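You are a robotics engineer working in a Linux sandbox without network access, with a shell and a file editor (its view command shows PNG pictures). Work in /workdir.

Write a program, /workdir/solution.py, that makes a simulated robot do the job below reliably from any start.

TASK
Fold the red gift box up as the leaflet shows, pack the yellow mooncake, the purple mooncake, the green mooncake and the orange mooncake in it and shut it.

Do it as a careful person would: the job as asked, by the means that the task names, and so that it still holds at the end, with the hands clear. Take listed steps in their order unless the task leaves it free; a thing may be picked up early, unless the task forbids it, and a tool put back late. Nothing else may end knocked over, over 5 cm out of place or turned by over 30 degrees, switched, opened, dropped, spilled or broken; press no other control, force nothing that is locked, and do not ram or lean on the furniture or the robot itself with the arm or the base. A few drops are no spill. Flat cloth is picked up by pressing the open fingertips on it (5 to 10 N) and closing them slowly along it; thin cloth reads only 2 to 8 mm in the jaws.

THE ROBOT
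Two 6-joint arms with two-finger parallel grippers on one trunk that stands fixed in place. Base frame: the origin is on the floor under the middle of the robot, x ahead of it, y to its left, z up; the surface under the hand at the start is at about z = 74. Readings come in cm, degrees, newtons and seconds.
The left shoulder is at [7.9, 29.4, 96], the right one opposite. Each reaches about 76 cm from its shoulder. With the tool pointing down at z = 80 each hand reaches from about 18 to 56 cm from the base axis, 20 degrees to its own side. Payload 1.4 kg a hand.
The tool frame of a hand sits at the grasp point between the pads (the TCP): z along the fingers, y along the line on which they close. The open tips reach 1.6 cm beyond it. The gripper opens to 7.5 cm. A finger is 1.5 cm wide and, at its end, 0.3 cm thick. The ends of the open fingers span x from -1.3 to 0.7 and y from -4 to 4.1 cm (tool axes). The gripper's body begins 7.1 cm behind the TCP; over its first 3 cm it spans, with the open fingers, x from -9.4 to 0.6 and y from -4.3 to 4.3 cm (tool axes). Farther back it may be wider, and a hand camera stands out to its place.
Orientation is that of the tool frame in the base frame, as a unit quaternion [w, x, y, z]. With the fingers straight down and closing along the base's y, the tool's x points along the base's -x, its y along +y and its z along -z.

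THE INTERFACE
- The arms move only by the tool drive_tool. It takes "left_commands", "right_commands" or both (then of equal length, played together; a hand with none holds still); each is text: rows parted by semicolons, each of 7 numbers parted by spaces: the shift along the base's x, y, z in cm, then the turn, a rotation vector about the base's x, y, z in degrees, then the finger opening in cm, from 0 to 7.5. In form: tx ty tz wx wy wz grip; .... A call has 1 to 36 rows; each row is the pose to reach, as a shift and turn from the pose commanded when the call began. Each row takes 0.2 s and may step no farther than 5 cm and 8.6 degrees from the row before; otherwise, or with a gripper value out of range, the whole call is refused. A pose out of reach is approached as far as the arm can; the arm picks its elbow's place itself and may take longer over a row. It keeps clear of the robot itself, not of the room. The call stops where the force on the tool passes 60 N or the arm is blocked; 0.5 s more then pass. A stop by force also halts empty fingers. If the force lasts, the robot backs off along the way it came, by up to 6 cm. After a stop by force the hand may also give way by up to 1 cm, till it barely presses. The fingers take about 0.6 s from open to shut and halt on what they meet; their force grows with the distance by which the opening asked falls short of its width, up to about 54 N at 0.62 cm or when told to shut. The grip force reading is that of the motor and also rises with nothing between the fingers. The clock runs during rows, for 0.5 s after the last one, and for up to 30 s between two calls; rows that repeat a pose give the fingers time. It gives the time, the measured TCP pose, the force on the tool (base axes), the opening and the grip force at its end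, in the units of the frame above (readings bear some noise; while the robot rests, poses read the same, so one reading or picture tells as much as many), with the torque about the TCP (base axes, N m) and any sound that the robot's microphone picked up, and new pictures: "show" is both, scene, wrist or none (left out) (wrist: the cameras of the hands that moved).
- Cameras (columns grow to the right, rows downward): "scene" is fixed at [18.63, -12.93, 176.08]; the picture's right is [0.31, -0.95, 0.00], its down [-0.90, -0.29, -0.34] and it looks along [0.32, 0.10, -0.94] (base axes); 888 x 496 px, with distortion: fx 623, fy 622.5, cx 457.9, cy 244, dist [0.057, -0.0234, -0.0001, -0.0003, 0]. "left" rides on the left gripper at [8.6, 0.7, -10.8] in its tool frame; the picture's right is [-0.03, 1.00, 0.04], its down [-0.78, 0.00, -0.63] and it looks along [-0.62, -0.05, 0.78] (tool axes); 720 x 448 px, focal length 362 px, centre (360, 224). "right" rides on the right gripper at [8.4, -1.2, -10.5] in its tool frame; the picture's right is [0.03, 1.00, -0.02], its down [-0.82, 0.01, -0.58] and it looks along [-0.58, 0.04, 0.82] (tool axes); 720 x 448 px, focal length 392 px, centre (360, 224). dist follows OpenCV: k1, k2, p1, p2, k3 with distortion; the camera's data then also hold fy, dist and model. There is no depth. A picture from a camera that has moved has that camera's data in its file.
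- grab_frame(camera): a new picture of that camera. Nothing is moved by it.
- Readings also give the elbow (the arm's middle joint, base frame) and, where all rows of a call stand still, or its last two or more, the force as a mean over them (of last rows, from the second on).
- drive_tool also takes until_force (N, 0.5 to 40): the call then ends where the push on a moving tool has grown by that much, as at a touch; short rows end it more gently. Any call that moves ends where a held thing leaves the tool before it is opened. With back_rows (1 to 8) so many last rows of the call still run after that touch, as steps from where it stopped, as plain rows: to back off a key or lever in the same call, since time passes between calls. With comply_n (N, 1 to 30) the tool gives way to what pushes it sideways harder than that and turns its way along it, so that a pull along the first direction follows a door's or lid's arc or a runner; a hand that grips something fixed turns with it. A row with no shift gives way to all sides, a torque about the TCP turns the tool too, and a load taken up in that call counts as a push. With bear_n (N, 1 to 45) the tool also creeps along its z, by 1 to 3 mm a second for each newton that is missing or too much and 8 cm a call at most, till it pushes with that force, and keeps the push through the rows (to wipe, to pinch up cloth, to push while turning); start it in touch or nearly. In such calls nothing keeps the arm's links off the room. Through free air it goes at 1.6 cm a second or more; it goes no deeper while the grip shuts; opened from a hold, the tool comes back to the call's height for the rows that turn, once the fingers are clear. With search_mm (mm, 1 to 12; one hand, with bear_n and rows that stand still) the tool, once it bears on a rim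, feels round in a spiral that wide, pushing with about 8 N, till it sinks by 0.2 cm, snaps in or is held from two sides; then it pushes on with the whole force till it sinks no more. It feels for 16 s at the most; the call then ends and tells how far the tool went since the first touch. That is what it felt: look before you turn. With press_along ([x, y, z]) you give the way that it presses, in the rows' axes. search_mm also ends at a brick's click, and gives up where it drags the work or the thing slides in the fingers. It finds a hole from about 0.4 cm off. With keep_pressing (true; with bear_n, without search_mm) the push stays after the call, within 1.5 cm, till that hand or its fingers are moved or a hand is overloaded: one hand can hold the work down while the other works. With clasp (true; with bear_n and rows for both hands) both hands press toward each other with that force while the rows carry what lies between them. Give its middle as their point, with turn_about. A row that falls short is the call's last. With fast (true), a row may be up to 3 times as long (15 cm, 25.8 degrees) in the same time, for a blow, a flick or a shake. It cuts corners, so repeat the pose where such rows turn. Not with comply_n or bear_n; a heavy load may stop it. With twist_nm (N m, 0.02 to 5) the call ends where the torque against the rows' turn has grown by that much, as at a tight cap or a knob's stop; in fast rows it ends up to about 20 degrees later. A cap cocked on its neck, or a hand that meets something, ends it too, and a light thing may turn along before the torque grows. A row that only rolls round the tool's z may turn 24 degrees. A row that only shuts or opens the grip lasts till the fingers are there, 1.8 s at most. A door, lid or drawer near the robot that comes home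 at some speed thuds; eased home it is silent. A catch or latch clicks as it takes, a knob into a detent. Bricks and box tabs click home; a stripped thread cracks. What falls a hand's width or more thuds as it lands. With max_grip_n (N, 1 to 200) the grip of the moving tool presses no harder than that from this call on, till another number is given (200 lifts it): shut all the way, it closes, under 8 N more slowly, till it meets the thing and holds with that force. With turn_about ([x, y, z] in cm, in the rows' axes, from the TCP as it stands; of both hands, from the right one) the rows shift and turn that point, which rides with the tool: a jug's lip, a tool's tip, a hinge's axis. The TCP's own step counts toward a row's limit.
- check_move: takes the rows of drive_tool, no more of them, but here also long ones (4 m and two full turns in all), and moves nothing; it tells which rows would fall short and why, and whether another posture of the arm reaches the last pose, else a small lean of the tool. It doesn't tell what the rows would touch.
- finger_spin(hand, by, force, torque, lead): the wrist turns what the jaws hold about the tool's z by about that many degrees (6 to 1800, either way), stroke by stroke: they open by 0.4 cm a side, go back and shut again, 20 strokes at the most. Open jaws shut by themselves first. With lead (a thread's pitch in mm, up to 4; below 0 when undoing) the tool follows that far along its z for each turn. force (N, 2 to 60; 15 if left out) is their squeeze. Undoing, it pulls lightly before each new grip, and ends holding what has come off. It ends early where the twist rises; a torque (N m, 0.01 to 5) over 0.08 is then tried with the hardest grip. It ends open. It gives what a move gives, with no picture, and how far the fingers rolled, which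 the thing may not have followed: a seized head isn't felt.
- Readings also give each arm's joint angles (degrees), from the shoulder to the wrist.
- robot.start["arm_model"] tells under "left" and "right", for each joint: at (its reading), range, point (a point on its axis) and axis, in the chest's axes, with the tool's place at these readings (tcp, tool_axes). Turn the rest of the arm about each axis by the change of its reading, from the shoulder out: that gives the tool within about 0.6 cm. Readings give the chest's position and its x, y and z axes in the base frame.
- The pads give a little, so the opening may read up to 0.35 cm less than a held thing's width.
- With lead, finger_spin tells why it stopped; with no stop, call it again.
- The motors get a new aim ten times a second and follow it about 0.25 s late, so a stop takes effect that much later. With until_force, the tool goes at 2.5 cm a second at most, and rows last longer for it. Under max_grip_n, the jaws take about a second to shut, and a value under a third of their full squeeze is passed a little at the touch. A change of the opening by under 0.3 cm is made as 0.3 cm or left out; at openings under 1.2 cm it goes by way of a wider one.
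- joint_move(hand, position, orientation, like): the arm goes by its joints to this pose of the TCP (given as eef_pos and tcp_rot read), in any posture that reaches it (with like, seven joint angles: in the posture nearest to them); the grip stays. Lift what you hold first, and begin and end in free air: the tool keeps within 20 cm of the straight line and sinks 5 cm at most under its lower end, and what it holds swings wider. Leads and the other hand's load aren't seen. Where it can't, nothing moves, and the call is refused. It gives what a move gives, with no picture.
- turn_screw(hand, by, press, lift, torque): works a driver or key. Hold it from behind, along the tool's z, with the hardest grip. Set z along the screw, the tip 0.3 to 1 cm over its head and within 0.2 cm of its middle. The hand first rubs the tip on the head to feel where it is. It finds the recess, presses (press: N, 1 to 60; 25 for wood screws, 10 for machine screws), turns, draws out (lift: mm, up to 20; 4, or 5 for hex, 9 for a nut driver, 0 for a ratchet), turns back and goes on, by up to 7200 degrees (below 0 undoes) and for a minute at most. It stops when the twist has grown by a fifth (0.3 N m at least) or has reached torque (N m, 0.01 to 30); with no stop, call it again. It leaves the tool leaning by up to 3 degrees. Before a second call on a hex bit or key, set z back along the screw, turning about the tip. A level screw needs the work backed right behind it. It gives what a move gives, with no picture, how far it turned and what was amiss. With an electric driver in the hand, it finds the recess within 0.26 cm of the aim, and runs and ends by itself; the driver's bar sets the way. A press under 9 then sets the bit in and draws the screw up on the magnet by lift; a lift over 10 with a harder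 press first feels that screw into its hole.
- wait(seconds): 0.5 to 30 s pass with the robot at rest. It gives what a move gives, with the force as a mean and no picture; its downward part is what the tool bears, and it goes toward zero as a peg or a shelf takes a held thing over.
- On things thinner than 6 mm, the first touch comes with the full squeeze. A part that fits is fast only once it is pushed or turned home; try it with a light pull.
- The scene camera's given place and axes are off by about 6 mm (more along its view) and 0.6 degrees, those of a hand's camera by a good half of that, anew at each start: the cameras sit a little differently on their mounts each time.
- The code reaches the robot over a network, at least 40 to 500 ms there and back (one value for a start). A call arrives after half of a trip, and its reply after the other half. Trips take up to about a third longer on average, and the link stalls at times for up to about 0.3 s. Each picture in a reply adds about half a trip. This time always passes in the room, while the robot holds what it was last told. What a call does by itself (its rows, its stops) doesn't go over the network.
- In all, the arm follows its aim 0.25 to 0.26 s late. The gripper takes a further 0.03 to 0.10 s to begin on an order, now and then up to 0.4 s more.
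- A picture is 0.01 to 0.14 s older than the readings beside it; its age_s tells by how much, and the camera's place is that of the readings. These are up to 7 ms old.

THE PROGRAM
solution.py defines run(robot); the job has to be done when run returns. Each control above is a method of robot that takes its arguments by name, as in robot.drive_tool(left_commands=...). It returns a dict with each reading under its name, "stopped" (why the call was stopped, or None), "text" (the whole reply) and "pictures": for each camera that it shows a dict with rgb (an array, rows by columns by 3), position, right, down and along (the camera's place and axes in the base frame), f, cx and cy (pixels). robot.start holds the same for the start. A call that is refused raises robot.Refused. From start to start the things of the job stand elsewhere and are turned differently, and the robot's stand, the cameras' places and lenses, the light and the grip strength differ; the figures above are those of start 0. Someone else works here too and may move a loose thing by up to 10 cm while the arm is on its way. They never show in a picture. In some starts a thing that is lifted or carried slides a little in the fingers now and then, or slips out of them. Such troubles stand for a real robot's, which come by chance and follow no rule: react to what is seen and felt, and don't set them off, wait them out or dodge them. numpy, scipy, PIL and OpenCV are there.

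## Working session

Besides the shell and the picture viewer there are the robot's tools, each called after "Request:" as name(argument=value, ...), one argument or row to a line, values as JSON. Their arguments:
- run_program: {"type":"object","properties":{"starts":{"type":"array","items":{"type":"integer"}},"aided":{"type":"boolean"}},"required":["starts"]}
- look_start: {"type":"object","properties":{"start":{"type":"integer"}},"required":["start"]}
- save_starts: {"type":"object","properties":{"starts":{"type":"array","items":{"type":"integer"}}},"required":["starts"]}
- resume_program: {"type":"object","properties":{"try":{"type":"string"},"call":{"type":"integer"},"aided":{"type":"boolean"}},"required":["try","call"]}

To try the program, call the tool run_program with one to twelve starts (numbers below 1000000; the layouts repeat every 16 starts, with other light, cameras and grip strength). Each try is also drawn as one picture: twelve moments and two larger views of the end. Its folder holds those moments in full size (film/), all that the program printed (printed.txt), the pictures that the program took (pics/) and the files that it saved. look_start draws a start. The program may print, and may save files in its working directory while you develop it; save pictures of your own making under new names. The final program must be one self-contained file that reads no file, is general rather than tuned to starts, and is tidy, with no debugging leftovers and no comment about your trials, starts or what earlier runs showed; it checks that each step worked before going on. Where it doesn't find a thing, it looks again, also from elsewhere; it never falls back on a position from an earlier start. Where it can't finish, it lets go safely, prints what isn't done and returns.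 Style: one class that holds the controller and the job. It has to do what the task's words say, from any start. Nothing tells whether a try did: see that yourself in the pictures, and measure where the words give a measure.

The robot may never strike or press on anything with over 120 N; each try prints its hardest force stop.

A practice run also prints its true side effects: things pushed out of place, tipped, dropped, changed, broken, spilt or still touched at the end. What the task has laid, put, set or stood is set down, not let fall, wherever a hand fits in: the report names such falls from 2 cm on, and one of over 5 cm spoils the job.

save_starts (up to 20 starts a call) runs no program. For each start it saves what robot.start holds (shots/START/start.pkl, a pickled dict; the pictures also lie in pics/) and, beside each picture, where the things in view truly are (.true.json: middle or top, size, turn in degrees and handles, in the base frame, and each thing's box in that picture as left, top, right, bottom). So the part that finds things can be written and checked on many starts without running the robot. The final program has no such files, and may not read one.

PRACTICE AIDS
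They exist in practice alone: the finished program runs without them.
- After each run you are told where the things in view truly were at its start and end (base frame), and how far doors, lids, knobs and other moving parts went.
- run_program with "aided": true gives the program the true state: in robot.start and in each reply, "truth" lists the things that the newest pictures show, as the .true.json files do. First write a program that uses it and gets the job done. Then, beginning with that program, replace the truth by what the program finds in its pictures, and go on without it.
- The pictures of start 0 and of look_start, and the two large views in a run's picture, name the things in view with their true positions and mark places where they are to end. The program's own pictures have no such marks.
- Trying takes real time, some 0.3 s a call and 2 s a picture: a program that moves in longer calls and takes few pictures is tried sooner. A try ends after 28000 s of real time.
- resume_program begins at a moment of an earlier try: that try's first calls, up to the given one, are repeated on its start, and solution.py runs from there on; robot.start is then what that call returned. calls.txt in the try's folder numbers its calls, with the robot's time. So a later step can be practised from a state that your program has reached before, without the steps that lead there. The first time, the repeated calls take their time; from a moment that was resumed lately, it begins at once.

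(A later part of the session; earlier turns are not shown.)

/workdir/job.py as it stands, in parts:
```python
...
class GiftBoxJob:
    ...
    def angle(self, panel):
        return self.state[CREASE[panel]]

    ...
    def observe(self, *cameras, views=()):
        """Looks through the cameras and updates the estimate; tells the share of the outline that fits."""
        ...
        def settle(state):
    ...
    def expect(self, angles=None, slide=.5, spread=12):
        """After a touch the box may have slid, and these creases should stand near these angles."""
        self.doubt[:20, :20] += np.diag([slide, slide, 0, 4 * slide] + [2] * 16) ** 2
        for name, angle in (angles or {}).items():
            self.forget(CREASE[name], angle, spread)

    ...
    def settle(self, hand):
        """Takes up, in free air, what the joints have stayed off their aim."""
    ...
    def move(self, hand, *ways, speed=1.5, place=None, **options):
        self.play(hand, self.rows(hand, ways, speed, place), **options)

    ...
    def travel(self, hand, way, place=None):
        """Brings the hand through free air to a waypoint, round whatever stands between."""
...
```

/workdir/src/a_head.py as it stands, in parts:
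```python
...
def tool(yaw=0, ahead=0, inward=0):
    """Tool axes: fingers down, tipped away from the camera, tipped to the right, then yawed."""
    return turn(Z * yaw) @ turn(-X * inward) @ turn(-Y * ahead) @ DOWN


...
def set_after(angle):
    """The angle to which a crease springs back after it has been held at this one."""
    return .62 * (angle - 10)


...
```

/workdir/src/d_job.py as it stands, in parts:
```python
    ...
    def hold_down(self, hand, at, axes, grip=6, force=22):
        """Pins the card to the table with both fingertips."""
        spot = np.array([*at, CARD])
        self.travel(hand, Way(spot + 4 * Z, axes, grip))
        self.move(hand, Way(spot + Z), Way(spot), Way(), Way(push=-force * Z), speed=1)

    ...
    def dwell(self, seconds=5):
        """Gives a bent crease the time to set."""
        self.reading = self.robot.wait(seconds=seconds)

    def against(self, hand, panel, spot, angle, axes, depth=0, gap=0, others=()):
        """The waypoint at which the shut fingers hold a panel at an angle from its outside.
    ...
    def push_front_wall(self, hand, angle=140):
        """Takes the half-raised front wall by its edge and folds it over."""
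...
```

```bash
cd /workdir && cat src/c_move.py
```

```text
    # ------------------------------------------------------------------------ moving

    def frame(self, hand, place=None):
        """Origin and axes in which a hand's waypoints are given; the right hand's are mirrored."""
        place = self.state if place is None else place
        return np.array(place[:3]), turn(Z * place[3]) * (1, SIDE[hand], 1)

    def tip(self, hand, motors=None, place=None):
        """Where the fingertips are, in the terms of the hand's waypoints."""
        origin, frame = self.frame(hand, place)
        at, axes = true_links(self.state, hand, self.motors(hand) if motors is None else motors)[3]
        return frame.T @ (at - origin), frame.T @ axes * (1, SIDE[hand], 1)

    def solve(self, hand, way, place=None):
        """The motor angles that truly bring the fingertips to a waypoint."""
        origin, frame = self.frame(hand, place)
        error, foot = self.state[ARM[hand]], shoulder(hand)
        base = turn(error[3:6])
        at = foot + base.T @ (origin + frame @ way.at - foot - error[:3])
        axes = base.T @ (frame @ way.axes * (1, SIDE[hand], 1)) @ turn(-error[12:])
        return solve_arm(hand, at, axes, error[6:12])

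    def clearance(self, hand, motors, grip, obstacles, fingers=True):
        """The gap between the arm and the box, the cakes, the other arm, the trunk, the table and the leaflet."""
        card, spheres = obstacles
        body = self.body(hand, motors, grip)
        at, radius = body[:, :3], body[:, 3]
        first = 0 if fingers else 2 * len(FINGER)
        behind = (at - self.first_place[:3]) @ turn(Z * self.first_place[3])
        gaps = [(cdist(at, spheres[:, :3]) - spheres[:, 3]).min(1) - radius,
                (card.query(at, distance_upper_bound=12)[0] - radius - CARD)[first:],
                (at[:, 2] - radius - self.state[2])[first:]]
        for points, (low, high) in ((at, TRUNK), (behind, LEAFLET)):
            outside = np.maximum(low - points, points - high)
            gaps.append(np.linalg.norm(np.maximum(outside, 0), axis=1) + np.minimum(outside.max(1), 0) - radius)
        return np.array([gap.min() for gap in gaps])

    def obstacles(self, hand, state=None):
        turns, shifts = panel_frames(self.state if state is None else state)
        card = np.einsum('pij,pj->pi', turns[FACES[0], :, :2], FACES[1]) + shifts[FACES[0]]
        return cKDTree(card), np.vstack([self.body(OTHER[hand]), self.cake_spheres()])

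    def command(self, hand, motors, push):
        """The pose to ask for: beyond the wanted one by what the soft joints stick, sag and bend."""
        slope = jacobian(hand, motors)
        friction = np.array([.3, .3 + .024 * np.linalg.norm(slope[:2, 0]), .9, 1.05, .85, 1])
        bent = np.degrees(slope[:3].T @ (push + .6 * Z) / 100 / STIFFNESS)
        aim = motors + friction * self.drag[hand] + bent + self.trim[hand]
        tip, axes = links(hand, np.clip(aim, LOWEST - 2, HIGHEST + 2))[3]
        return tip - TCP_TO_TIP * axes[:, 2], axes

    def drive(self, hand, poses, **options):
        """One call through as many of the poses as it takes; tells how many are done and why it ended early."""
        origin, axes = self.commanded[hand]
        path, (at, spin) = [], self.commanded[hand]
        for i, (goal, goal_spin, grip) in enumerate(poses[:36]):
            shift, swing = goal - at, turn_of(goal_spin @ spin.T)
            count = 1 + int(max(np.linalg.norm(shift) / 4.8, np.linalg.norm(swing) / 8.4))
            path += [(at + shift * t, turn(swing * t) @ spin, grip, int(i + t)) for t in np.arange(1, count + 1) / count]
            at, spin = goal, goal_spin
        path = path[:36]
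        text = ';'.join(' '.join(f'{number:.3f}' for number in (*(at - origin), *turn_of(spin @ axes.T), grip))
                        for at, spin, grip, _ in path)
        self.reading = self.robot.drive_tool(**{hand + '_commands': text}, **options)
        why = self.reading['stopped'] or ''.join(self.reading[key] for key in self.reading if 'out of reach' in key)
        if not why:
            self.commanded[hand] = path[-1][:2]
            return path[-1][3], ''
        self.commanded[hand] = self.read_tcp(hand)
        self.adrift.add(hand)
        row = re.search(r'row (\d+)', why)
        return path[min(int(row[1]), len(path)) - 1][3] if row else 0, why

    def play(self, hand, rows, **options):
        """Drives a hand through rows of motor angles, opening and push (base axes)."""
        poses = []
        for motors, grip, push in rows:
            self.drag[hand] = np.clip(self.drag[hand] + (motors - self.aim[hand]) / .4, -1, 1)
            self.aim[hand], self.grip[hand], self.push[hand] = motors, grip, push
            poses.append((*self.command(hand, motors, push), grip))
        stops = 0
        while poses:
            done, why = self.drive(hand, poses, **options)
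            poses, stops = poses[done:], stops + bool(why)
            if stops > 3 or (self.reading['stopped'] and 'left the tool' not in why):
                self.aim[hand], self.push[hand] = self.motors(hand), np.zeros(3)
                raise Unfinished(f'the {hand} hand was stopped: {why}')

    def settle(self, hand):
        """Takes up, in free air, what the joints have stayed off their aim."""
        for _ in range(4):
            miss = self.aim[hand] - self.motors(hand)
            if np.linalg.norm(jacobian(hand, self.aim[hand])[:3] @ np.radians(miss)) < .12:
                break
            drag = np.where(np.abs(miss) > .12, np.sign(miss), self.drag[hand])
            self.trim[hand] += np.clip(miss, -1, 1) * np.where(drag * self.drag[hand] > .6, .6, -.4)
            self.drag[hand] = np.where(drag * self.drag[hand] > .6, self.drag[hand], .8 * drag)
            self.play(hand, [(self.aim[hand], self.grip[hand], self.push[hand])])

    def regain(self, hand):
        """After a stop the robot's commanded pose is unknown; a move by the joints sets it anew."""
        at, axes = self.command(hand, self.aim[hand], np.zeros(3))
        x, y, z, w = Rotation.from_matrix(axes).as_quat()
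        self.reading = self.robot.joint_move(hand=hand, position=at.tolist(), orientation=[w, x, y, z],
                                             like=self.reading[hand + '_joint angles'])
        self.commanded[hand] = at, axes
        self.adrift.discard(hand)

    def rows(self, hand, ways, speed=1.5, place=None):
        """Rows along straight lines through the waypoints, at `speed` cm a row."""
        frame = self.frame(hand, place)[1]
        last = Way(*self.tip(hand, self.aim[hand], place), self.grip[hand], frame.T @ self.push[hand])
        rows = []
        for way in ways:
            way = Way(*(old if new is None else np.asarray(new, float) for old, new in zip(last, way)))
            shift, spin, gain = way.at - last.at, turn_of(way.axes @ last.axes.T), way.push - last.push
            count = 1 + int(max(np.linalg.norm(shift) / speed, np.linalg.norm(spin) / 6,
                                np.linalg.norm(gain) / 3, abs(way.grip - last.grip) / 2 / speed))
            for t in np.arange(1, count + 1) / count:
                motors = self.solve(hand, Way(last.at + shift * t, turn(spin * t) @ last.axes), place)
                rows.append((motors, last.grip + (way.grip - last.grip) * t, frame @ (last.push + gain * t)))
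            last = way
        return rows

    def move(self, hand, *ways, speed=1.5, place=None, **options):
        self.play(hand, self.rows(hand, ways, speed, place), **options)

    @staticmethod
    def sweep(hand, stops):
        """Evenly spaced motor angles through the stops."""
        path = []
        for a, b in zip(stops, stops[1:]):
            rate = jacobian(hand, (a + b) / 2) @ np.radians(b - a)
            count = 1 + int(max(np.linalg.norm(rate[:3]) / 2.5, np.degrees(np.linalg.norm(rate[3:])) / 7,
                                np.abs(b - a).max() / 8))
            path += list(np.linspace(a, b, count + 1)[1:])
        return path

    def travel(self, hand, way, place=None):
        """Brings the hand through free air to a waypoint, round whatever stands between."""
        grip = self.grip[hand] if way.grip is None else way.grip
        obstacles = self.obstacles(hand)
        ends = self.aim[hand], self.solve(hand, way, place)
        poses = [links(hand, end)[3] for end in ends]
        wanted = [min(2, self.clearance(hand, end, grip, obstacles).min()) for end in ends]
        chance = np.random.default_rng(0)
        best = None
        for attempt in range(60):
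            lift = Z * (2 + attempt % 5 * 4) + chance.normal(size=(2, 3)) * min(attempt // 5 * 2, 7)
            vias = [solve_arm(hand, at + by, axes) for (at, axes), by in zip(poses, lift)] if attempt else []
            path = self.sweep(hand, [ends[0], *vias, ends[1]])
            gaps = np.array([self.clearance(hand, motors, grip, obstacles).min() for motors in path])
            steps = np.arange(len(path))
            short = np.minimum(2, np.minimum(wanted[0] + .3 * steps, wanted[1] + .3 * steps[::-1])) - gaps
            cost = (np.maximum(short, 0) ** 2).sum() + .02 * len(path)
            if best is None or cost < best[0]:
                best = cost, path
            if short.max() < .3:
                break
        self.trim[hand] = np.zeros(6)
        self.play(hand, [(motors, grip, np.zeros(3)) for motors in best[1]])
        if hand in self.adrift:
            self.regain(hand)
```

```bash
cd /workdir && cat src/d_job.py; cat sim.py; cat t8.py; cat dev.py; cat go.sh; cat lg.sh; cat build.sh; cat solution.py
```

```text
    # ------------------------------------------------------------------------ handling

    def park(self, hand):
        self.travel(hand, Way((33, 34, 97), tool(0, 15), 7.5), WORLD)

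    def gaze(self, hand, axes, target=(0, 0, 2), distance=30):
        """Puts the hand where its camera has the target in clear view beside the open fingers."""
        at = target - axes @ (distance * np.array([-.42, 0, .9]) + (8.4, .8, -12.3))
        self.travel(hand, Way(at, axes, 7.5))

    def survey(self):
        """Finds the blank and learns, by looking at it from several sides, where the hands truly are."""
        views = [self.view(camera, picture) for camera, picture in self.robot.start['pictures'].items()]
        self.find_blank(views)
        self.observe(views=views)
        self.first_place = self.state[:4].copy()
        self.park('right')
        for hand in SIDE:
            views = []
            for yaw, ahead, inward, distance in ((-10, 20, 25, 30), (-65, 25, 0, 30), (-30, 25, -15, 34), (15, 10, 25, 34)):
                self.gaze(hand, tool(yaw - SIDE[hand] * self.state[3], ahead, inward), (5, 3, 0), distance)
                views.append(self.view(hand))
                self.observe(views=views[-1:])
            self.find_fingertips(views)
            self.park(hand)
        self.observe('scene')
        self.first_place = self.state[:4].copy()

    def hold_down(self, hand, at, axes, grip=6, force=22):
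        """Pins the card to the table with both fingertips."""
        spot = np.array([*at, CARD])
        self.travel(hand, Way(spot + 4 * Z, axes, grip))
        self.move(hand, Way(spot + Z), Way(spot), Way(), Way(push=-force * Z), speed=1)

    def let_up(self, hand, height=4):
        self.move(hand, Way(push=0 * Z), Way(self.tip(hand)[0] + height * Z))

    def lever(self, hand, hinge, out, length, axes, rise=45, squeeze=10):
        """Bends a flat flap up: one finger pins the card at the crease, the other's pad lifts the edge."""
        inset = min(1.1, 6.95 - length)
        pin, about = np.array([*hinge, CARD]) - inset * out, np.cross(out, Z)

        def tilted(angle, span, **more):
            return Way(pin + turn(about * angle) @ out * span / 2, turn(about * angle) @ axes, **more)

        span = length + inset
        down = tilted(-2.5, span + .55, grip=span + .55)
        self.travel(hand, down._replace(at=down.at + 4 * Z))
        self.move(hand, Way(down.at + .8 * Z), speed=1)
        self.settle(hand)
        self.move(hand, down, Way(), Way(push=-2 * squeeze * Z), tilted(-2.5, span), speed=.5)
        self.squeeze(hand, squeeze, span - 1.5)
        self.move(hand, *(tilted(angle, span) for angle in np.linspace(0, rise, 9)))
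        self.dwell(3)
        self.play(hand, [(self.aim[hand], span, -2 * Z)] * 2)
        self.move(hand, Way(self.tip(hand)[0] + Z, grip=7.5, push=0 * Z), Way(self.tip(hand)[0] + 5 * Z))

    def squeeze(self, hand, force, opening=0):
        self.play(hand, [(self.aim[hand], opening, self.push[hand])] * 5, max_grip_n=force)

    def dwell(self, seconds=5):
        """Gives a bent crease the time to set."""
        self.reading = self.robot.wait(seconds=seconds)

    def against(self, hand, panel, spot, angle, axes, depth=0, gap=0, others=()):
        """The waypoint at which the shut fingers hold a panel at an angle from its outside.

        They touch it near `spot` of the flat blank, `depth` above their tips."""
        state = np.r_[WORLD, self.state[4:20]]
        for name, value in {**dict(others), panel: angle}.items():
            state[CREASE[name]] = value
        index, (_, pivot, hinge, outline) = NAMES.index(panel), PANELS[panel]
        mirror = np.array([1, SIDE[hand], 1])
        spin, shift = (part[index] for part in panel_frames(state))
        spin, spot = mirror[:, None] * spin, np.array([*spot, 0]) * mirror
        edges = FINGER_EDGES @ axes.T @ spin
        level = edges[FINGER_EDGES[:, 2] == -depth]
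        weights = np.exp(5 * level[:, 2])
        tip = spot - weights @ level / weights.sum()
        edges += tip
        over = (BOUNDS[index, :, :2] @ edges[:, :2].T < BOUNDS[index, :, 2:]).all(0)
        tip[2] -= edges[over, 2].max(initial=0) + gap
        strain = max(0, angle - max(self.angle(panel), set_after(angle))) * (gap <= 0)
        force = SPRING * np.ptp(outline @ hinge[:2]) * strain / np.cross(hinge, spot - pivot)[2]
        return Way(spin @ tip + shift * mirror, axes, 0, force * spin[:, 2])

    @staticmethod
    def spread(way, grip):
        """The waypoint with the jaws open and the inner finger where the shut ones were."""
        return way._replace(at=way.at + way.axes[:, 1] * grip / 2, grip=grip)

    @staticmethod
    def on_wing(lid, wing, out, grip, wall=None):
        """The waypoint with the jaws astride a wing, for these slopes of the lid, the wing and the back wall."""
        wall = lid if wall is None else wall
        rise, face = turn(-Y * lid)[:, ::2].T
        spoke, across = cos(wing) * Y + sin(wing) * face, sin(wing) * Y - cos(wing) * face
        along = -cos(12) * spoke + sin(12) * rise
        at = ((FLOOR_X, LID_Y, CARD / 2) + turn(-Y * wall) @ X * WALL + 6.5 * rise + out * spoke
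              - across * (grip - CARD) / 2)
        return Way(at, np.array([np.cross(across, along), across, along]).T, grip, face * wall / 30)

    def lift_back_wall(self, hand):
        """Lifts the lid, and the back wall with it, by one of its wings."""
        helper, wing = OTHER[hand], hand + ' lid wing'
        self.lever(hand, (20, LID_Y), Y, WING, tool(0, 28))
        self.expect({wing: 18})
        self.observe(hand, 'scene')
        under = self.on_wing(0, 37, 0, 2.5)
        self.travel(hand, under._replace(at=under.at + 7.5 * Y + 3 * Z))
        self.hold_down(helper, (1, 2), tool(-45, 28))
        self.move(hand, Way(under.at + 7 * Y + .4 * Z), Way(under.at + 4.5 * Y + .4 * Z),
                  self.on_wing(0, 40, 3.5, 2.5), self.on_wing(0, 42, 1.8, 1.5), self.on_wing(0, 42, 1.8, CARD), speed=.7)
        self.squeeze(hand, 25)
        for part in np.linspace(0, 1, 13)[1:].reshape(3, 4):
            self.move(hand, *(self.on_wing(78 * t, 42, 1.8, 0, 95 * t) for t in part), speed=1)
        self.view('scene')
        at, axes = self.tip(hand)
        self.move(hand, Way(grip=3, push=0 * Z), self.on_wing(50, 35, 2.5, 3)._replace(push=0 * Z), Way(self.on_wing(50, 30, 8, 3).at))
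        self.expect({wing: 20, 'back wall': 42, 'lid': 0})
        self.observe(hand, helper, 'scene')
        self.let_up(helper)

    def push_back_wall(self, hand, angle):
        """Reaches in behind the half-raised back wall and folds it this far."""
        helper, start = OTHER[hand], self.angle('back wall')

        def behind(angle, gap=0):
            way = self.against(hand, 'back wall', (11.6, 7), angle, tool(0, 0, 60), gap=gap)
            return self.spread(way, 3 * (angle < 85 and not gap))

        entry = np.array([14, 8, 2.1]) if start < 45 else behind(start, 1.5).at
        self.travel(hand, Way(entry + (0, 10, 3), behind(0).axes, 3))
        if angle < 110:
            self.hold_down(helper, (-3, 3), tool(-10, 33), 6)
        else:
            self.hold_down(helper, (-1, 21), tool(-90, 30), 7.5, 35)
        self.move(hand, Way(entry + 8 * Y), Way(entry))
        self.move(hand, *map(behind, np.linspace(max(50, start), angle, 12)), speed=.7)
        if angle > 130:
            self.move(hand, Way(push=behind(angle).push * 1.9))
        self.dwell(8)
        self.move(hand, *(behind(a, .3) for a in np.linspace(angle - 15, set_after(angle) - 20, 6)))
        self.move(hand, Way(self.tip(hand)[0] + (1, 11, 2)))
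        self.expect({'back wall': set_after(angle)})
        self.observe(hand, helper, 'scene')
        self.let_up(helper)

    def push_front_wall(self, hand, angle=140):
        """Takes the half-raised front wall by its edge and folds it over."""
        helper, start, axes = OTHER[hand], self.angle('front wall'), tool(-80, 22, -22)

        def behind(angle, gap=0):
            if angle > 85:
                return self.against(hand, 'front wall', (-11.4, 4), angle, axes, gap=gap)
            way = self.against(hand, 'front wall', (-FLOOR_X - WALL, 4), angle, axes, 1.25, gap)
            return way._replace(push=way.push + (gap <= 0) * 3 * cos(angle) * turn(Y * angle) @ X)

        first = behind(start)
        self.travel(hand, Way(first.at + (-1.5, 0, 4), axes, 0))
        self.hold_down(helper, (2.3, 7), tool(-90, 27, -12), 4)
        self.move(hand, Way(first.at - 1.5 * X), Way(first.at), speed=.7)
        for part in np.array_split(np.linspace(start, angle, 16), 4):
            self.move(hand, *map(behind, part), speed=.7)
        self.move(hand, Way(push=behind(angle).push * 1.9))
        self.dwell(8)
        self.move(hand, *(behind(a, .5) for a in (125, 105, 86, 70)))
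        self.move(hand, Way(self.tip(hand)[0] + (-1, 0, 3)))
        self.expect({'front wall': set_after(angle)})
        self.observe(hand, helper, 'scene')

    def fold_ear(self, hand, wall, angle=135):
        """Turns an ear of a standing wall in, and so far beyond that it stays along the floor's edge."""
        ear, end = f'{hand} {wall} ear', END[wall]
        start, upright = self.angle(ear), self.angle(wall + ' wall')

        def behind(angle, gap=0):
            axes = tool(np.clip((angle - 35) / 2, 0, 50), 0, 55) if end > 0 else tool(-80, 25, np.interp(angle, (40, 120), (-20, 0)))
            yields = max(0, angle - set_after(angle)) * cos(angle) / 4 * (gap <= 0)
            return self.against(hand, ear, (end * 9.4, EAR_Y + 4.2), angle, axes, 0, gap, {wall + ' wall': upright + yields})

        first = behind(start, 1.5)
        self.travel(hand, first._replace(at=first.at + (0, 5, 2) if end > 0 else first.at + 5 * Z))
        self.move(hand, first)
        for part in np.array_split(np.linspace(start, angle, 12), 3):
            self.move(hand, *map(behind, part), speed=.7)
        self.dwell()
        self.move(hand, *(behind(a, .3) for a in np.linspace(angle - 10, 55, 6)))
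        self.move(hand, Way(self.tip(hand)[0] + (0, 2, 4)))
        self.expect({ear: set_after(angle)})
        self.observe(hand, OTHER[hand], 'scene')
from job import *
import traceback,tr
np.set_printoptions(suppress=True,linewidth=220,precision=1)
def fm(v): return ','.join('%.1f'%x for x in v)
class R: pass
class Sim(GiftBoxJob):
    def __init__(s,place=(44,0,74,0),**ang):
        r=R();r.start=tr.start(0);s.aim=None;r.Refused=KeyError
        super().__init__(r);s.state[:4]=place;s.first_place=s.state[:4].copy();s.warn=[];s.set(**ang)
        for h in SIDE: s.aim[h]=s.solve(h,Way((33,34,97),tool(0,15)),WORLD)
    def set(s,**ang):
        for n,i in CREASE.items():
            a=''.join(x[0] for x in n.split()) if n!='lid' else 'lid'
            if a in ang: s.state[i]=ang[a]
            if n[:4] in('left','righ') and a[1:] in ang: s.state[i]=ang[a[1:]]
    def motors(s,h): return s.aim[h] if s.aim else super().motors(h)
    def width(s,h): return s.grip[h]
    def put(s,h,way,tips=False):
        m=s.solve(h,way);s.aim[h]=m;s.grip[h]=way.grip if way.grip is not None else s.grip[h];at,ax=s.tip(h)
        c=s.clearance(h,m,s.grip[h],s.obstacles(h),tips)
        return np.r_[np.linalg.norm(at-way.at),np.linalg.norm(turn_of(ax@way.axes.T)),c]
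    def gaps(s,h,skip=2.0):
        "gap of the hand (without the last cm of the fingers) to each panel"
        b=s.body(h);tip,ax=true_links(s.state,h,s.aim[h])[3];b=b[(b[:,:3]-tip)@ax[:,2]<-skip]
        T,S=panel_frames(s.state);o={}
        for i,n in enumerate(NAMES):
            l=(b[:,:3]-S[i])@T[i];out=np.maximum((BOUNDS[i,:,:2]@l[:,:2].T-BOUNDS[i,:,2:]).max(0),0)
            o[n]=(np.hypot(out,l[:,2]-.15)-.15-b[:,3]).min()
        return o
    def near(s,h,lim=.3,skip=2.0): return ' '.join('%s:%.1f'%(''.join(x[0] for x in n.split()),g) for n,g in s.gaps(h,skip).items() if g<lim)
    def solve(s,h,way,place=None):
        m=super().solve(h,way,place);at,ax=s.tip(h,m,place)
        s.miss=np.maximum(getattr(s,'miss',0),[np.linalg.norm(at-way.at),np.linalg.norm(turn_of(ax@way.axes.T))]);return m
    def play(s,h,rows,**k):
        who='>'.join(f.name for f in traceback.extract_stack() if f.name not in('play','move','<module>','<lambda>','attempt'))
        ob=s.obstacles(h);c=np.min([s.clearance(h,m,g,ob,who.endswith('travel')) for m,g,_ in rows[::2]+rows[-1:]],0)
        w=' '.join('%s:%.1f'%(n,v) for n,v in zip(('arm','card','table','trunk','leaf'),c) if v<(.3 if n!='card' or who.endswith('travel') else -9))
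        if s.miss[0]>.3 or s.miss[1]>5: w+=' miss %.1fcm %.0fdeg'%tuple(s.miss)
        if w: s.warn.append('%s %s %s'%(who,h[0],w))
        s.miss=np.zeros(2);s.aim[h],s.grip[h],s.push[h]=rows[-1]
    def settle(s,h): pass
    def view(s,*a): pass
    def observe(s,*a,**k): s.doubt=np.diag(np.minimum(np.diag(s.doubt),1));return .9
from sim import *
for place in ((41,4.8,74,2),(45,0,74,0),(45,-5,74,-20),(45,10,74,20)):
  s=Sim(place,bw=81,fw=17,llw=20);print(place)
  s.push_front_wall('left');s.fold_ear('left','front');s.fold_ear('left','back');print(*s.warn,sep='\n')
from job import *
import pickle,time,os,sys,traceback,shutil
np.set_printoptions(suppress=True,linewidth=220,precision=1)
def fm(v): return ','.join('%.1f'%x for x in v)
def ab(n): return ''.join(x[0] for x in n.split()) if n!='lid' else 'lid'
class Spy:
    def __init__(s,robot,job): s.robot=robot;s.job=job;s.start=robot.start;s.Refused=robot.Refused
    def __getattr__(s,n):
        f=getattr(s.robot,n)
        def g(**k):
            s.job.n+=1;r=f(**k);s.job.note(r);return r
        return g
class Dev(GiftBoxJob):
    def __init__(s,robot):
        s.n=0;s.T={};s.fresh={};s.f=open('log.txt','w');s.nobs=0
        super().__init__(Spy(robot,s));s.note(robot.start);shutil.copy('/workdir/job.py','job_used.py')
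    def log(s,*a): print(*a,file=s.f,flush=True)
    def note(s,r):
        for e in r.get('truth') or []:
            n=e['name'].replace('red gift box ','');s.T[n]=e;s.fresh[n]=s.n
        ex={k:v for k,v in r.items() if not k.startswith(('left_','right_','chest','stopped in')) and 'allow a turn' not in k and k not in('text','t','truth','pictures','arm_model') and v}
        if ex: s.log('   !!',ex)
    def tru(s,since,changed=False):
        o=[];last=s.__dict__.setdefault('last',{})
        for n,e in s.T.items():
            if s.fresh[n]<since: continue
            if 'now' in e: v='%s=%.0f'%(ab(n),e['now']);key=np.array([e['now']/2.])
            elif n=='red gift box': v='box(%.1f %.1f %.1f %d t%d)'%(*e['centre'],e['yaw']+90,e['tilt']);key=np.r_[np.array(e['centre'])*4,e['yaw']/1.5,e['tilt']/1.5]
            elif 'cake' in n: v='%s(%.1f %.1f %.1f %d t%d)'%(n[:3],*e['centre'],e['yaw'],e['tilt']);key=np.r_[np.array(e['centre'])*4,e['yaw']/2,e['tilt']/2]
            else: continue
            if n not in last or np.abs(key-last[n]).max()>=1:
                if n in last or 'now' not in e or abs(e['now'])>2: o.append(v)
                last[n]=key
        return ' '.join(o)
    def play(s,hand,rws,**k):
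        rows={hand:rws}
        who=[f.name for f in traceback.extract_stack() if f.name not in('play','move','<lambda>')][-1];info=[]
        for h,R in rows.items():
            ob=s.obstacles(h);c=np.min([s.clearance(h,m,g,ob,who=='travel') for m,g,_ in R[::2]+R[-1:]],0);M=np.array([m for m,_,_ in R])
            lim=''.join(str(i+1) for i in np.flatnonzero(((M<=LOWEST+.01)|(M>=HIGHEST-.01)).any(0)))
            info.append(' '.join('%s:%.1f'%(n,v) for n,v in zip(('arm','card','table','trunk','leaf'),c) if v<(.5 if n!='card' or who=='travel' else -9))+(' LIM'+lim if lim else ''))
        try: super().play(hand,rws,**k)
        finally:
            for h,i in zip(rows,info):
                open('joints.txt','a').write(' '.join(map(str,[s.n,who,h,*s.aim[h].round(2),*s.motors(h).round(2),*s.drag[h].round(2),*s.push[h].round(1)]))+'\n')
                p=s.tip(h)[0];e=p-s.tip(h,s.aim[h])[0];t=s.tru(s.n);dull=who in('travel','let_up','hold_down') and not i and not t and np.abs(e).max()<1.3
                s.log('%s%3d %s'%('.' if dull else ' ',s.n,who[:9]),h[0],fm(p),'e',fm(e),'w%.1f'%s.width(h),i,t)
    def observe(s,*cams,views=()):
        n0=s.n;views=list(views)+[s.view(c) for c in cams];t=time.process_time()
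        pickle.dump(dict(state=s.state.copy(),doubt=s.doubt.copy(),T={k:v for k,v in s.T.items() if s.fresh[k]>=n0},reading={k:v for k,v in s.reading.items() if k!='pictures'},cakes=s.cakes,red_level=s.red_level,
            views=[(v.camera,dict(v.picture,rgb=cv2.imencode('.jpg',v.picture['rgb'],[1,97,cv2.IMWRITE_JPEG_SAMPLING_FACTOR,cv2.IMWRITE_JPEG_SAMPLING_FACTOR_444])[1])) for v in views]),open('obs%03d.pkl'%s.n,'wb'))
        r=super().observe(views=views);b=s.T.get('red gift box');sd=np.sqrt(np.diag(s.doubt))
        d=s.state[:4]-(np.r_[b['centre'][:2],b['centre'][2]-.15,b['yaw']+90] if b else 0)
        s.log(' %3d OBS %s %.2f'%(s.n,''.join(v.camera[0] for v in views),r),fm(d),*['%s=%.0f%s%s'%(ab(n),s.angle(n),'?' if sd[i]>4 else '','(%.0f)'%s.T[n]['now'] if s.fresh.get(n,-1)>=n0 and abs(s.T[n]['now']-s.angle(n))>3 else '') for n,i in CREASE.items() if abs(s.angle(n))>3 or (s.fresh.get(n,-1)>=n0 and abs(s.T[n]['now'])>3)],'%.1fs'%(time.process_time()-t))
        s.mark()
        return r
    def go(s,steps,resume=None):
        if resume:
            d=pickle.load(open('/workdir/runs/%s/at%03d.pkl'%resume,'rb'));d.pop('T');d.pop('fresh');s.__dict__.update(d)
        for st in steps:
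            s.log('==',st,'from call',s.n,'t',s.reading['t'])
            try: exec(st,globals(),dict(s=s))
            except Exception: s.log('EXC',repr(sys.exc_info()[1]),[(f.name,f.lineno) for f in traceback.extract_tb(sys.exc_info()[2])][2:]);break
            s.mark()
    def mark(s):
        pickle.dump({k:v for k,v in s.__dict__.items() if k not in('robot','f','reading')},open('at%03d.pkl'%s.n,'wb'))
    def t1(s):
        hand='left'
        def behind(angle): return s.against(hand, 'back wall', (11.6, 7), angle, tool(0, 0, 60))
        s.move(hand,Way((12.5,18,1.6)),Way((12,7.5,1.6)))
        for n,w in ((1,0),(3,0),(1,4),(1,25)):
            for i in range(n):
                s.move(hand,*[behind(a) for a in (60,75,90,105,120)],speed=1)
                if w: s.robot.wait(seconds=w);s.log('wait',w,s.T['back wall']['now'])
                s.move(hand,behind(105),behind(90),behind(60),behind(40))
                s.log('rest',s.T['back wall']['now'])
# usage: go.sh "step;step" [try call]
cd /workdir; sh build.sh; python3 -c "import job" || exit 1
R=None; [ -n "$2" ] && R="('$2',$3)"
cat > solution.py <<EOT
import sys; sys.path.insert(0,'/workdir')
from dev import *
def run(robot): Dev(robot).go("""$1""".split(';'),$R)
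EOT
cd /workdir; n=$(ls runs | tail -1 | cut -c1-3); for d in runs/${n}_*; do echo "## $d"; sed -n "/${1:-==}/,\$p" $d/log.txt | grep -v -E "^\.|${2:-^$}"; done
cd /workdir; cat src/*.py > job.py
import sys; sys.path.insert(0,'/workdir')
from dev import *
def run(robot): Dev(robot).go("""s.push_back_wall('left',138);s.park('right');s.lever('left',(-6.4,-4),-X,WALL,tool(-90,20),38,15);s.expect({'front wall':17});s.observe('left','scene');s.push_front_wall('left');s.fold_ear('left','front');s.fold_ear('left','back')""".split(';'),('029_start0',62))
```

```bash
cd /workdir && echo "    def dwell(s,*a): pass" >> sim.py && python3 t8.py
```

```text
(41, 4.8, 74, 2)

(45, 0, 74, 0)

(45, -5, 74, -20)
fold_ear>travel l  miss 0.1cm 24deg
fold_ear l  miss 0.1cm 20deg
fold_ear l  miss 0.1cm 18deg
(45, 10, 74, 20)
```

View /workdir/start0/pics/000_scene.png

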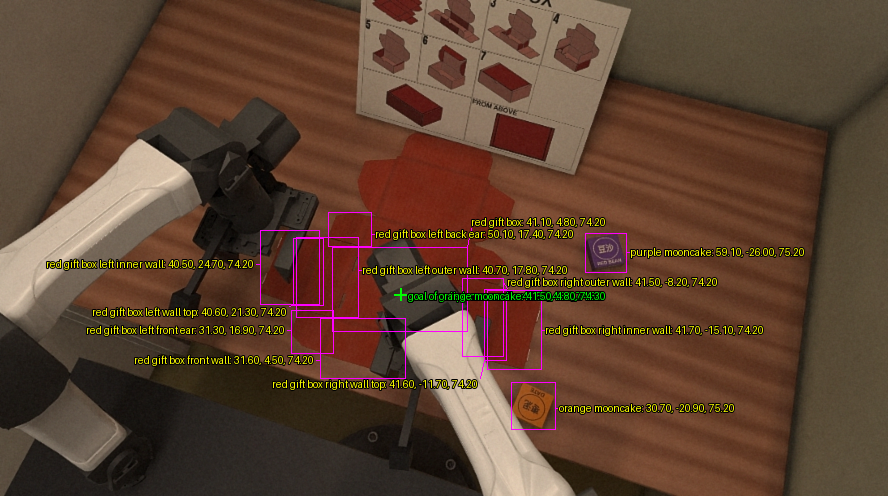

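Request:
resume_program(
  try="029_start0",
  call=62,
  aided=true,
)

```text
start 0: the program ran to its end; ended at 276 s after 66 calls; force stops 0; side effects: moon box is still touched; picture: runs/032_start0/film.png
truly, at the start (base frame, cm): red gift box middle [41.1, 4.8, 74.2], turned -88.0 degrees; yellow mooncake middle [48.2, 31.4, 75.2], turned -49.0 degrees; red gift box inside top [41.5, 4.8, 74.3], turned -88.0 degrees; purple mooncake middle [59.1, -26.0, 75.2], turned -62.0 degrees; green mooncake middle [50.6, 41.9, 75.2], turned 158.0 degrees; orange mooncake middle [30.7, -20.9, 75.2], turned 83.0 degrees; red gift box right front ear middle [32.0, -7.8, 74.2], turned to -0.0 degrees (shut 90.0, open 0.0); red gift box front wall middle [31.6, 4.5, 74.2], turned to 0.0 degrees (shut 90.0, open 0.0); red gift box left front ear middle [31.3, 16.9, 74.2], turned to -0.0 degrees (shut 90.0, open 0.0); red gift box left wall top middle [40.6, 21.3, 74.2], turned to 0.0 degrees (shut 90.0, open 0.0); red gift box left outer wall middle [40.7, 17.8, 74.2], turned to 0.0 degrees (shut 90.0, open 0.0); red gift box left inner wall middle [40.5, 24.7, 74.2], turned to 0.0 degrees (shut 90.0, open 0.0); red gift box right outer wall middle [41.5, -8.2, 74.2], turned to 0.0 degrees (shut 90.0, open 0.0); red gift box right wall top middle [41.6, -11.7, 74.2], turned to 0.0 degrees (shut 90.0, open 0.0); red gift box right inner wall middle [41.7, -15.1, 74.2], turned to 0.0 degrees (shut 90.0, open 0.0); red gift box left back ear middle [50.1, 17.4, 74.2], turned to 0.0 degrees (shut 90.0, open 0.0)
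truly, at the end (base frame, cm): red gift box middle [43.6, 4.6, 74.2], turned -103.0 degrees; yellow mooncake middle [48.3, 31.5, 75.2], turned -45.0 degrees; red gift box inside top [44.0, 4.5, 74.3], turned -103.0 degrees; purple mooncake middle [59.1, -26.0, 75.2], turned -62.0 degrees; green mooncake middle [50.6, 41.9, 75.2], turned 158.0 degrees; orange mooncake middle [30.7, -20.9, 75.2], turned 83.0 degrees; red gift box right outer wall middle [40.7, -8.1, 74.2], turned to 0.0 degrees (shut 90.0, open 0.0); red gift box left back ear middle [50.7, 13.5, 78.0], turned to 73.0 degrees (shut 90.0, open 0.0); red gift box right back ear middle [48.2, -9.2, 77.0], turned to -0.9 degrees (shut 90.0, open 0.0); red gift box left lid wing middle [56.0, 12.9, 86.3], turned to 20.6 degrees (shut 90.0, open 0.0); red gift box right wall top middle [39.9, -11.5, 74.2], turned to -0.2 degrees (shut 90.0, open 0.0); red gift box back wall middle [50.9, 2.9, 77.1], turned to 68.7 degrees (shut 90.0, open 0.0); red gift box left wall top middle [47.3, 20.6, 74.2], turned to 0.3 degrees (shut 90.0, open 0.0); red gift box left outer wall middle [46.5, 17.2, 74.2], turned to -0.0 degrees (shut 90.0, open 0.0); red gift box left inner wall middle [48.1, 24.0, 74.2], turned to 0.2 degrees (shut 90.0, open 0.0); red gift box right front ear middle [31.8, -5.4, 75.3], turned to 1.2 degrees (shut 90.0, open 0.0)
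truly, parts that move: red gift box right front ear turns from 90 (shut) to 0 (open) degrees: -0 at the start, -0 to 2.4 on the way, 1.2 at the end; red gift box front wall turns from 90 (shut) to 0 (open) degrees: 0 at the start, 0 to 41.5 on the way, 20.2 at the end; red gift box left front ear turns from 90 (shut) to 0 (open) degrees: -0 at the start, -0 to -0 on the way, 0 at the end; red gift box left wall top turns from 90 (shut) to 0 (open) degrees: 0 at the start, 0 to 0.3 on the way, 0.3 at the end; red gift box left outer wall turns from 90 (shut) to 0 (open) degrees: 0 at the start, -0.3 to 0 on the way, -0 at the end; red gift box left inner wall turns from 90 (shut) to 0 (open) degrees: 0 at the start, 0 to 0.3 on the way, 0.2 at the end; red gift box right outer wall turns from 90 (shut) to 0 (open) degrees: 0 at the start, 0 to 2.7 on the way, 0 at the end; red gift box right wall top turns from 90 (shut) to 0 (open) degrees: 0 at the start, -0.2 to 0.6 on the way, -0.2 at the end
```

```bash
cd /workdir && sh lg.sh == settle; ls runs | tail -2
```

```text
## runs/032_start0
== s.push_back_wall('left',138) from call 62 t 116.5
  66 push_back l 12.3,7.3,1.9 e -0.0,0.1,-0.1 w3.0  box(40.8 4.8 74.9 3 t4) row=3 rfe=2
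  67 push_back l 2.9,7.1,3.5 e -0.3,0.3,-0.5 w0.0  box(39.6 4.9 74.2 6 t0) row=-0 bw=128
  68 push_back l 2.3,7.2,3.1 e -0.9,0.3,-0.9 w0.0  bw=136
  70 push_back l 10.6,7.2,3.7 e 0.1,0.1,-0.2 w0.0  bw=78
  71 push_back l 11.7,18.1,6.0 e 0.1,-0.1,0.4 w0.0  
  74 OBS lrs 0.81 -0.1,-0.4,-0.1,-0.4 fw=-5 bw=79 llw=21 row=-7(-0) riw=3(0) 0.2s
== s.park('right') from call 75 t 152.2
== s.lever('left',(-6.4,-4),-X,WALL,tool(-90,20),38,15) from call 76 t 155.8
  77 travel l -9.7,-3.8,4.1 e -0.2,0.2,-0.1 w7.5  LIM4 
  78 lever l -9.6,-3.9,0.9 e -0.1,0.1,0.0 w7.5  
  83 lever l -10.0,-3.7,-0.6 e -0.8,0.3,-0.7 w7.4  
  84 squeeze l -10.0,-3.7,-0.5 e -0.7,0.3,-0.7 w7.2  
  85 lever l -8.8,-4.0,1.9 e -0.3,-0.0,-0.6 w5.9  fw=40 bw=72
  87 lever l -9.1,-4.1,2.7 e -0.7,-0.1,0.3 w6.9  fw=16
  88 lever l -9.4,-4.6,7.8 e -0.2,-0.4,0.1 w7.5  
== s.expect({'front wall':17}) from call 88 t 188.9
== s.observe('left','scene') from call 88 t 188.9
  90 OBS ls 0.92 -0.4,-0.5,-0.1,-0.1 fw=15 bw=72 llw=20 row=-4(0) riw=3 0.1s
== s.push_front_wall('left') from call 90 t 188.9
   !! {'left hand out of reach, approached as far as the arm can': "row 11 (row 11: the arm would meet the robot's body; short by 0.6 cm and 2.0 degrees)"}
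  91 travel l -14.4,5.0,3.4 e -0.2,-0.3,-0.3 w3.6 trunk:0.1 
  95 push_fron l -14.1,5.9,0.1 e -1.4,0.6,0.5 w0.0 trunk:0.1 
  96 push_fron l -11.8,5.3,1.9 e -0.3,0.1,-0.2 w0.0  fw=26
  97 push_fron l -10.1,5.9,3.4 e -1.6,1.1,-0.9 w0.0  box(40.3 5.2 74.2 3 t0) fw=42
  98 push_fron l -8.1,6.9,3.1 e -2.7,3.0,-1.8 w0.0  box(41.8 5.0 74.2 -4 t0) yel(48.3 31.5 75.2 -46 t0) fw=38
  99 push_fron l -6.8,7.9,0.9 e -3.9,4.2,-2.7 w0.0  box(43.3 4.6 74.2 -11 t0) fw=15
 100 push_fron l -6.5,8.0,0.7 e -3.6,4.4,-3.0 w0.0  fw=13
 102 push_fron l -9.3,5.1,4.0 e 0.0,0.2,-0.0 w0.0  box(43.6 4.5 74.2 -13 t0) fw=20
 103 push_fron l -10.0,4.6,7.3 e 0.3,-0.5,0.4 w0.0  
 106 OBS lrs 0.16 -4.3,-0.0,-0.1,18.9 fw=81?(20) bw=72 llw=20 row=-4(0) riw=3? 2.1s
== s.fold_ear('left','front') from call 106 t 225.3
 108 fold_ear l -9.7,14.2,2.2 e -0.5,0.4,-0.4 w0.0  
 109 fold_ear l -4.8,13.5,3.2 e 0.4,-0.4,0.3 w0.0  
 110 fold_ear l -2.2,10.8,3.9 e 0.6,-0.8,0.4 w0.0  
 111 fold_ear l -4.5,6.7,4.0 e -0.4,-0.7,0.1 w0.0  
 113 fold_ear l -4.5,13.8,3.3 e 0.0,0.2,0.1 w0.0  
 114 fold_ear l -4.1,15.4,7.7 e 0.4,-0.4,0.4 w0.0  
 117 OBS lrs 0.56 -1.6,-0.1,-0.1,0.2 fw=33(20) bw=69 lfe=64?(0) llw=21 rbe=-3 row=-3(0) 3.9s
== s.fold_ear('left','back') from call 117 t 246.9
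 118 travel l 10.5,18.8,4.5 e 0.3,0.1,0.5 w0.0  LIM34 
 119 fold_ear l 10.6,13.7,2.4 e 0.3,0.0,0.5 w0.0  LIM3 
 120 fold_ear l 6.3,13.0,3.9 e 0.4,-0.1,0.6 w0.0  LIM34 lbe=34 bw=89
 121 fold_ear l 3.4,10.1,4.4 e -0.5,-0.3,0.2 w0.0  lbe=85 bw=72
 122 fold_ear l 5.3,6.6,4.5 e -0.1,-0.3,0.3 w0.0  lbe=126 bw=69
 124 fold_ear l 5.5,12.6,4.2 e 0.5,0.0,0.3 w0.0  lbe=73
 125 fold_ear l 5.8,14.6,8.7 e 0.3,-0.0,0.6 w0.0  
 128 OBS lrs 0.82 -0.3,-0.4,-0.1,-0.6 fw=23 bw=69 lfe=-5 lbe=74 llw=22 0.3s
031_start0
032_start0
```

```bash
cd /workdir && ls runs/032_start0 runs/032_start0/film runs/032_start0/pics | head -120; cat mont.py
```

```text
runs/032_start0:
at074.pkl
at075.pkl
at076.pkl
at088.pkl
at090.pkl
at106.pkl
at117.pkl
at128.pkl
calls.txt
film
film.png
job_used.py
joints.txt
log.txt
obs074.pkl
obs090.pkl
obs106.pkl
obs117.pkl
obs128.pkl
pics
printed.txt
solution.py

runs/032_start0/film:
00_113s.png
01_128s.png
02_143s.png
03_164s.png
04_189s.png
05_189s.png
06_212s.png
07_224s.png
08_238s.png
09_261s.png
10_276s.png
11_276s.png

runs/032_start0/pics:
098_left.json
098_left.png
099_right.json
099_right.png
100_scene.json
100_scene.png
118_left.json
118_left.png
119_scene.json
119_scene.png
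136_left.json
136_left.png
137_right.json
137_right.png
138_scene.json
138_scene.png
148_left.json
148_left.png
149_right.json
149_right.png
150_scene.json
150_scene.png
161_left.json
161_left.png
162_right.json
162_right.png
163_scene.json
163_scene.png
import cv2,numpy as np,sys
def mont(files,out='/workdir/v/m.png',cols=2,w=None,flip=True):
    ims=[]
    for f in files:
        im=cv2.imread(f)
        if flip and ('_left' in f or '_right' in f): im=np.ascontiguousarray(im[::-1,::-1])
        im=np.clip(255*(im/255.)**0.75,0,255).astype(np.uint8)
        if w: im=cv2.resize(im,(w,int(im.shape[0]*w/im.shape[1])),interpolation=cv2.INTER_AREA)
        cv2.putText(im,'/'.join(f.split('/')[-3::2]),(4,14),0,0.5,(0,255,255),1)
        ims.append(im)
    H=max(i.shape[0] for i in ims);W=max(i.shape[1] for i in ims)
    rows=(len(ims)+cols-1)//cols
    m=np.zeros((rows*H,cols*W,3),np.uint8)
    for k,i in enumerate(ims): m[k//cols*H:k//cols*H+i.shape[0],k%cols*W:k%cols*W+i.shape[1]]=i
    cv2.imwrite(out,m)
if __name__=='__main__':
    mont(sys.argv[3:],cols=int(sys.argv[1]),w=int(sys.argv[2]) or None)
```

View /workdir/runs/032_start0/film.png

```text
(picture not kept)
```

```bash
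cd /workdir && python3 - <<'E'
import re
s=open('src/d_job.py').read()
a=s.index("    def push_front_wall"); b=s.index("    def fold_ear")
s=s[:a]+'''    def push_front_wall(self, hand, angle=140):
        """Takes the half-raised front wall by its edge and folds it over."""
        helper, start, axes = OTHER[hand], self.angle('front wall'), tool(-85, 22, -22)

        def behind(angle, gap=0):
            way = self.against(hand, 'front wall', (-11.5, 3.5), angle, axes, gap=gap)
            if angle > 85:
                return way
            edge = np.array([-FLOOR_X - WALL * cos(angle), 3.5, WALL * sin(angle)])
            return way._replace(at=edge - (.6 + gap, 0, .9), push=way.push + (gap <= 0) * 2 * cos(angle) * X)

        first = behind(start)
        self.travel(hand, Way(first.at + (-1, 0, 3), axes, 0))
        self.hold_down(helper, (2.3, 7), tool(-90, 27, -12), 4, 30)
        self.move(hand, Way(first.at - X), speed=.7)
        self.settle(hand)
        self.move(hand, first, Way(), Way(), speed=.5)
        for part in np.array_split(np.linspace(start, angle, 16), 4):
            self.move(hand, *map(behind, part), speed=.7)
        self.move(hand, Way(push=behind(angle).push * 1.9))
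        self.dwell(8)
        self.move(hand, *(behind(a, .5) for a in (125, 105, 86, 70)))
        self.move(hand, Way(self.tip(hand)[0] + (-1, 0, 3)))
        self.expect({'front wall': set_after(angle)})
        self.observe(hand, helper, 'scene')

'''+s[b:]
open('src/d_job.py','w').write(s)
E
sh go.sh "s.push_front_wall('left');s.fold_ear('left','front');s.fold_ear('left','back')" 032_start0 90
```

```text
(no output)
```

Request:
resume_program(
  try="032_start0",
  call=90,
  aided=true,
)

```text
start 0: the program ran to its end; ended at 238 s after 27 calls; force stops 0; side effects: moon box is still touched; moon box front is still touched; picture: runs/033_start0/film.png
truly, at the start (base frame, cm): red gift box middle [41.1, 4.8, 74.2], turned -88.0 degrees; yellow mooncake middle [48.2, 31.4, 75.2], turned -49.0 degrees; red gift box inside top [41.5, 4.8, 74.3], turned -88.0 degrees; purple mooncake middle [59.1, -26.0, 75.2], turned -62.0 degrees; green mooncake middle [50.6, 41.9, 75.2], turned 158.0 degrees; orange mooncake middle [30.7, -20.9, 75.2], turned 83.0 degrees; red gift box right front ear middle [32.0, -7.8, 74.2], turned to -0.0 degrees (shut 90.0, open 0.0); red gift box front wall middle [31.6, 4.5, 74.2], turned to 0.0 degrees (shut 90.0, open 0.0); red gift box left front ear middle [31.3, 16.9, 74.2], turned to -0.0 degrees (shut 90.0, open 0.0); red gift box left wall top middle [40.6, 21.3, 74.2], turned to 0.0 degrees (shut 90.0, open 0.0); red gift box left outer wall middle [40.7, 17.8, 74.2], turned to 0.0 degrees (shut 90.0, open 0.0); red gift box left inner wall middle [40.5, 24.7, 74.2], turned to 0.0 degrees (shut 90.0, open 0.0); red gift box right outer wall middle [41.5, -8.2, 74.2], turned to 0.0 degrees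 (shut 90.0, open 0.0); red gift box right wall top middle [41.6, -11.7, 74.2], turned to 0.0 degrees (shut 90.0, open 0.0); red gift box right inner wall middle [41.7, -15.1, 74.2], turned to 0.0 degrees (shut 90.0, open 0.0); red gift box left back ear middle [50.1, 17.4, 74.2], turned to 0.0 degrees (shut 90.0, open 0.0)
truly, at the end (base frame, cm): red gift box middle [39.8, 5.1, 74.2], turned -84.0 degrees; yellow mooncake middle [48.2, 31.4, 75.2], turned -49.0 degrees; red gift box inside top [40.2, 5.1, 74.3], turned -84.0 degrees; purple mooncake middle [59.1, -26.0, 75.2], turned -62.0 degrees; green mooncake middle [50.6, 41.9, 75.2], turned 158.0 degrees; orange mooncake middle [30.7, -20.9, 75.2], turned 83.0 degrees; red gift box left front ear middle [29.1, 16.4, 74.7], turned to 0.7 degrees (shut 90.0, open 0.0); red gift box right outer wall middle [41.1, -7.9, 74.2], turned to 0.0 degrees (shut 90.0, open 0.0); red gift box right back ear middle [48.4, -6.5, 77.0], turned to -0.9 degrees (shut 90.0, open 0.0); red gift box left outer wall middle [38.4, 18.0, 74.2], turned to 0.0 degrees (shut 90.0, open 0.0); red gift box right wall top middle [41.5, -11.3, 74.2], turned to -0.2 degrees (shut 90.0, open 0.0); red gift box front wall middle [30.3, 4.1, 74.6], turned to 8.4 degrees (shut 90.0, open 0.0); red gift box back wall middle [47.1, 5.8, 77.2], turned to 71.2 degrees (shut 90.0, open 0.0); red gift box left wall top middle [38.1, 21.5, 74.2], turned to 0.3 degrees (shut 90.0, open 0.0); red gift box right front ear middle [31.7, -8.2, 74.7], turned to 1.2 degrees (shut 90.0, open 0.0); red gift box right inner wall middle [41.8, -14.8, 74.2], turned to 0.2 degrees (shut 90.0, open 0.0)
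truly, parts that move: red gift box right front ear turns from 90 (shut) to 0 (open) degrees: -0 at the start, -0 to 2.4 on the way, 1.2 at the end; red gift box front wall turns from 90 (shut) to 0 (open) degrees: 0 at the start, 0 to 39.6 on the way, 8.4 at the end; red gift box left front ear turns from 90 (shut) to 0 (open) degrees: -0 at the start, -0 to 0.7 on the way, 0.7 at the end; red gift box left wall top turns from 90 (shut) to 0 (open) degrees: 0 at the start, 0 to 0.3 on the way, 0.3 at the end; red gift box left outer wall turns from 90 (shut) to 0 (open) degrees: 0 at the start, -0.3 to 0 on the way, 0 at the end; red gift box left inner wall turns from 90 (shut) to 0 (open) degrees: 0 at the start, 0 to 0.3 on the way, 0.3 at the end; red gift box right outer wall turns from 90 (shut) to 0 (open) degrees: 0 at the start, 0 to 2.7 on the way, 0 at the end; red gift box right wall top turns from 90 (shut) to 0 (open) degrees: 0 at the start, -0.2 to 0.6 on the way, -0.2 at the end
```

```bash
cd /workdir && sh lg.sh == settle
```

```text
## runs/033_start0
== s.push_front_wall('left') from call 90 t 189.1
   !! {'left hand out of reach, approached as far as the arm can': "row 15 (row 15: the arm would meet the robot's body; short by 0.6 cm and 0.0 degrees)"}
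  96 push_fron l -14.0,3.9,0.7 e 0.0,0.4,-0.1 w0.0  
 101 push_fron l -12.5,3.5,1.1 e 0.6,-0.0,0.3 w0.0  
 102 push_fron l -11.7,3.1,3.4 e 0.1,-0.4,0.2 w0.0  fw=31
 103 push_fron l -6.8,2.7,6.5 e 1.9,-0.8,1.4 w0.0  fw=18
 104 push_fron l -4.0,3.0,5.8 e 1.5,-0.3,0.7 w0.0  
 105 push_fron l -2.3,3.5,3.4 e 0.6,0.3,-0.3 w0.0  
 106 push_fron l -1.8,3.7,3.3 e 1.0,0.6,-0.4 w0.0  
 108 push_fron l -9.7,3.5,5.0 e -0.1,0.0,-0.0 w0.0  
 109 push_fron l -10.6,3.2,8.2 e 0.1,-0.3,0.2 w0.0  
 112 OBS lrs 0.88 0.1,-0.7,-0.1,-0.2 fw=15(18) bw=72 llw=20 row=-3(0) riw=3? 0.2s
== s.fold_ear('left','front') from call 112 t 231.8
 113 travel l -11.4,8.6,-0.0 e 0.6,-5.3,3.4 w0.0 card:-0.6 table:-3.6 trunk:0.4 fw=-0
   !! {'left hand out of reach, approached as far as the arm can': "row 3 (row 3: the arm would meet the robot's body; short by 1.3 cm and 0.0 degrees)"}
   !! {'left hand out of reach, approached as far as the arm can': "row 1 (row 1: the arm would meet the robot's body; short by 3.2 cm and 6.0 degrees)"}
   !! {'left hand out of reach, approached as far as the arm can': "row 1 (row 1: the arm would meet the robot's body; short by 3.4 cm and 6.0 degrees)"}
   !! {'left hand out of reach, approached as far as the arm can': "row 1 (row 1: the arm would meet the robot's body; short by 3.4 cm and 6.0 degrees)"}
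 117 fold_ear l -6.9,8.4,-0.1 e 0.0,0.0,0.0 w0.0 table:-2.8 trunk:-0.8 fw=8
EXC Unfinished("the left hand was stopped: row 1 (row 1: the arm would meet the robot's body; short by 3.4 cm and 6.0 degrees)") [('fold_ear', 940), ('move', 715), ('play', 42), ('play', 676)]
```

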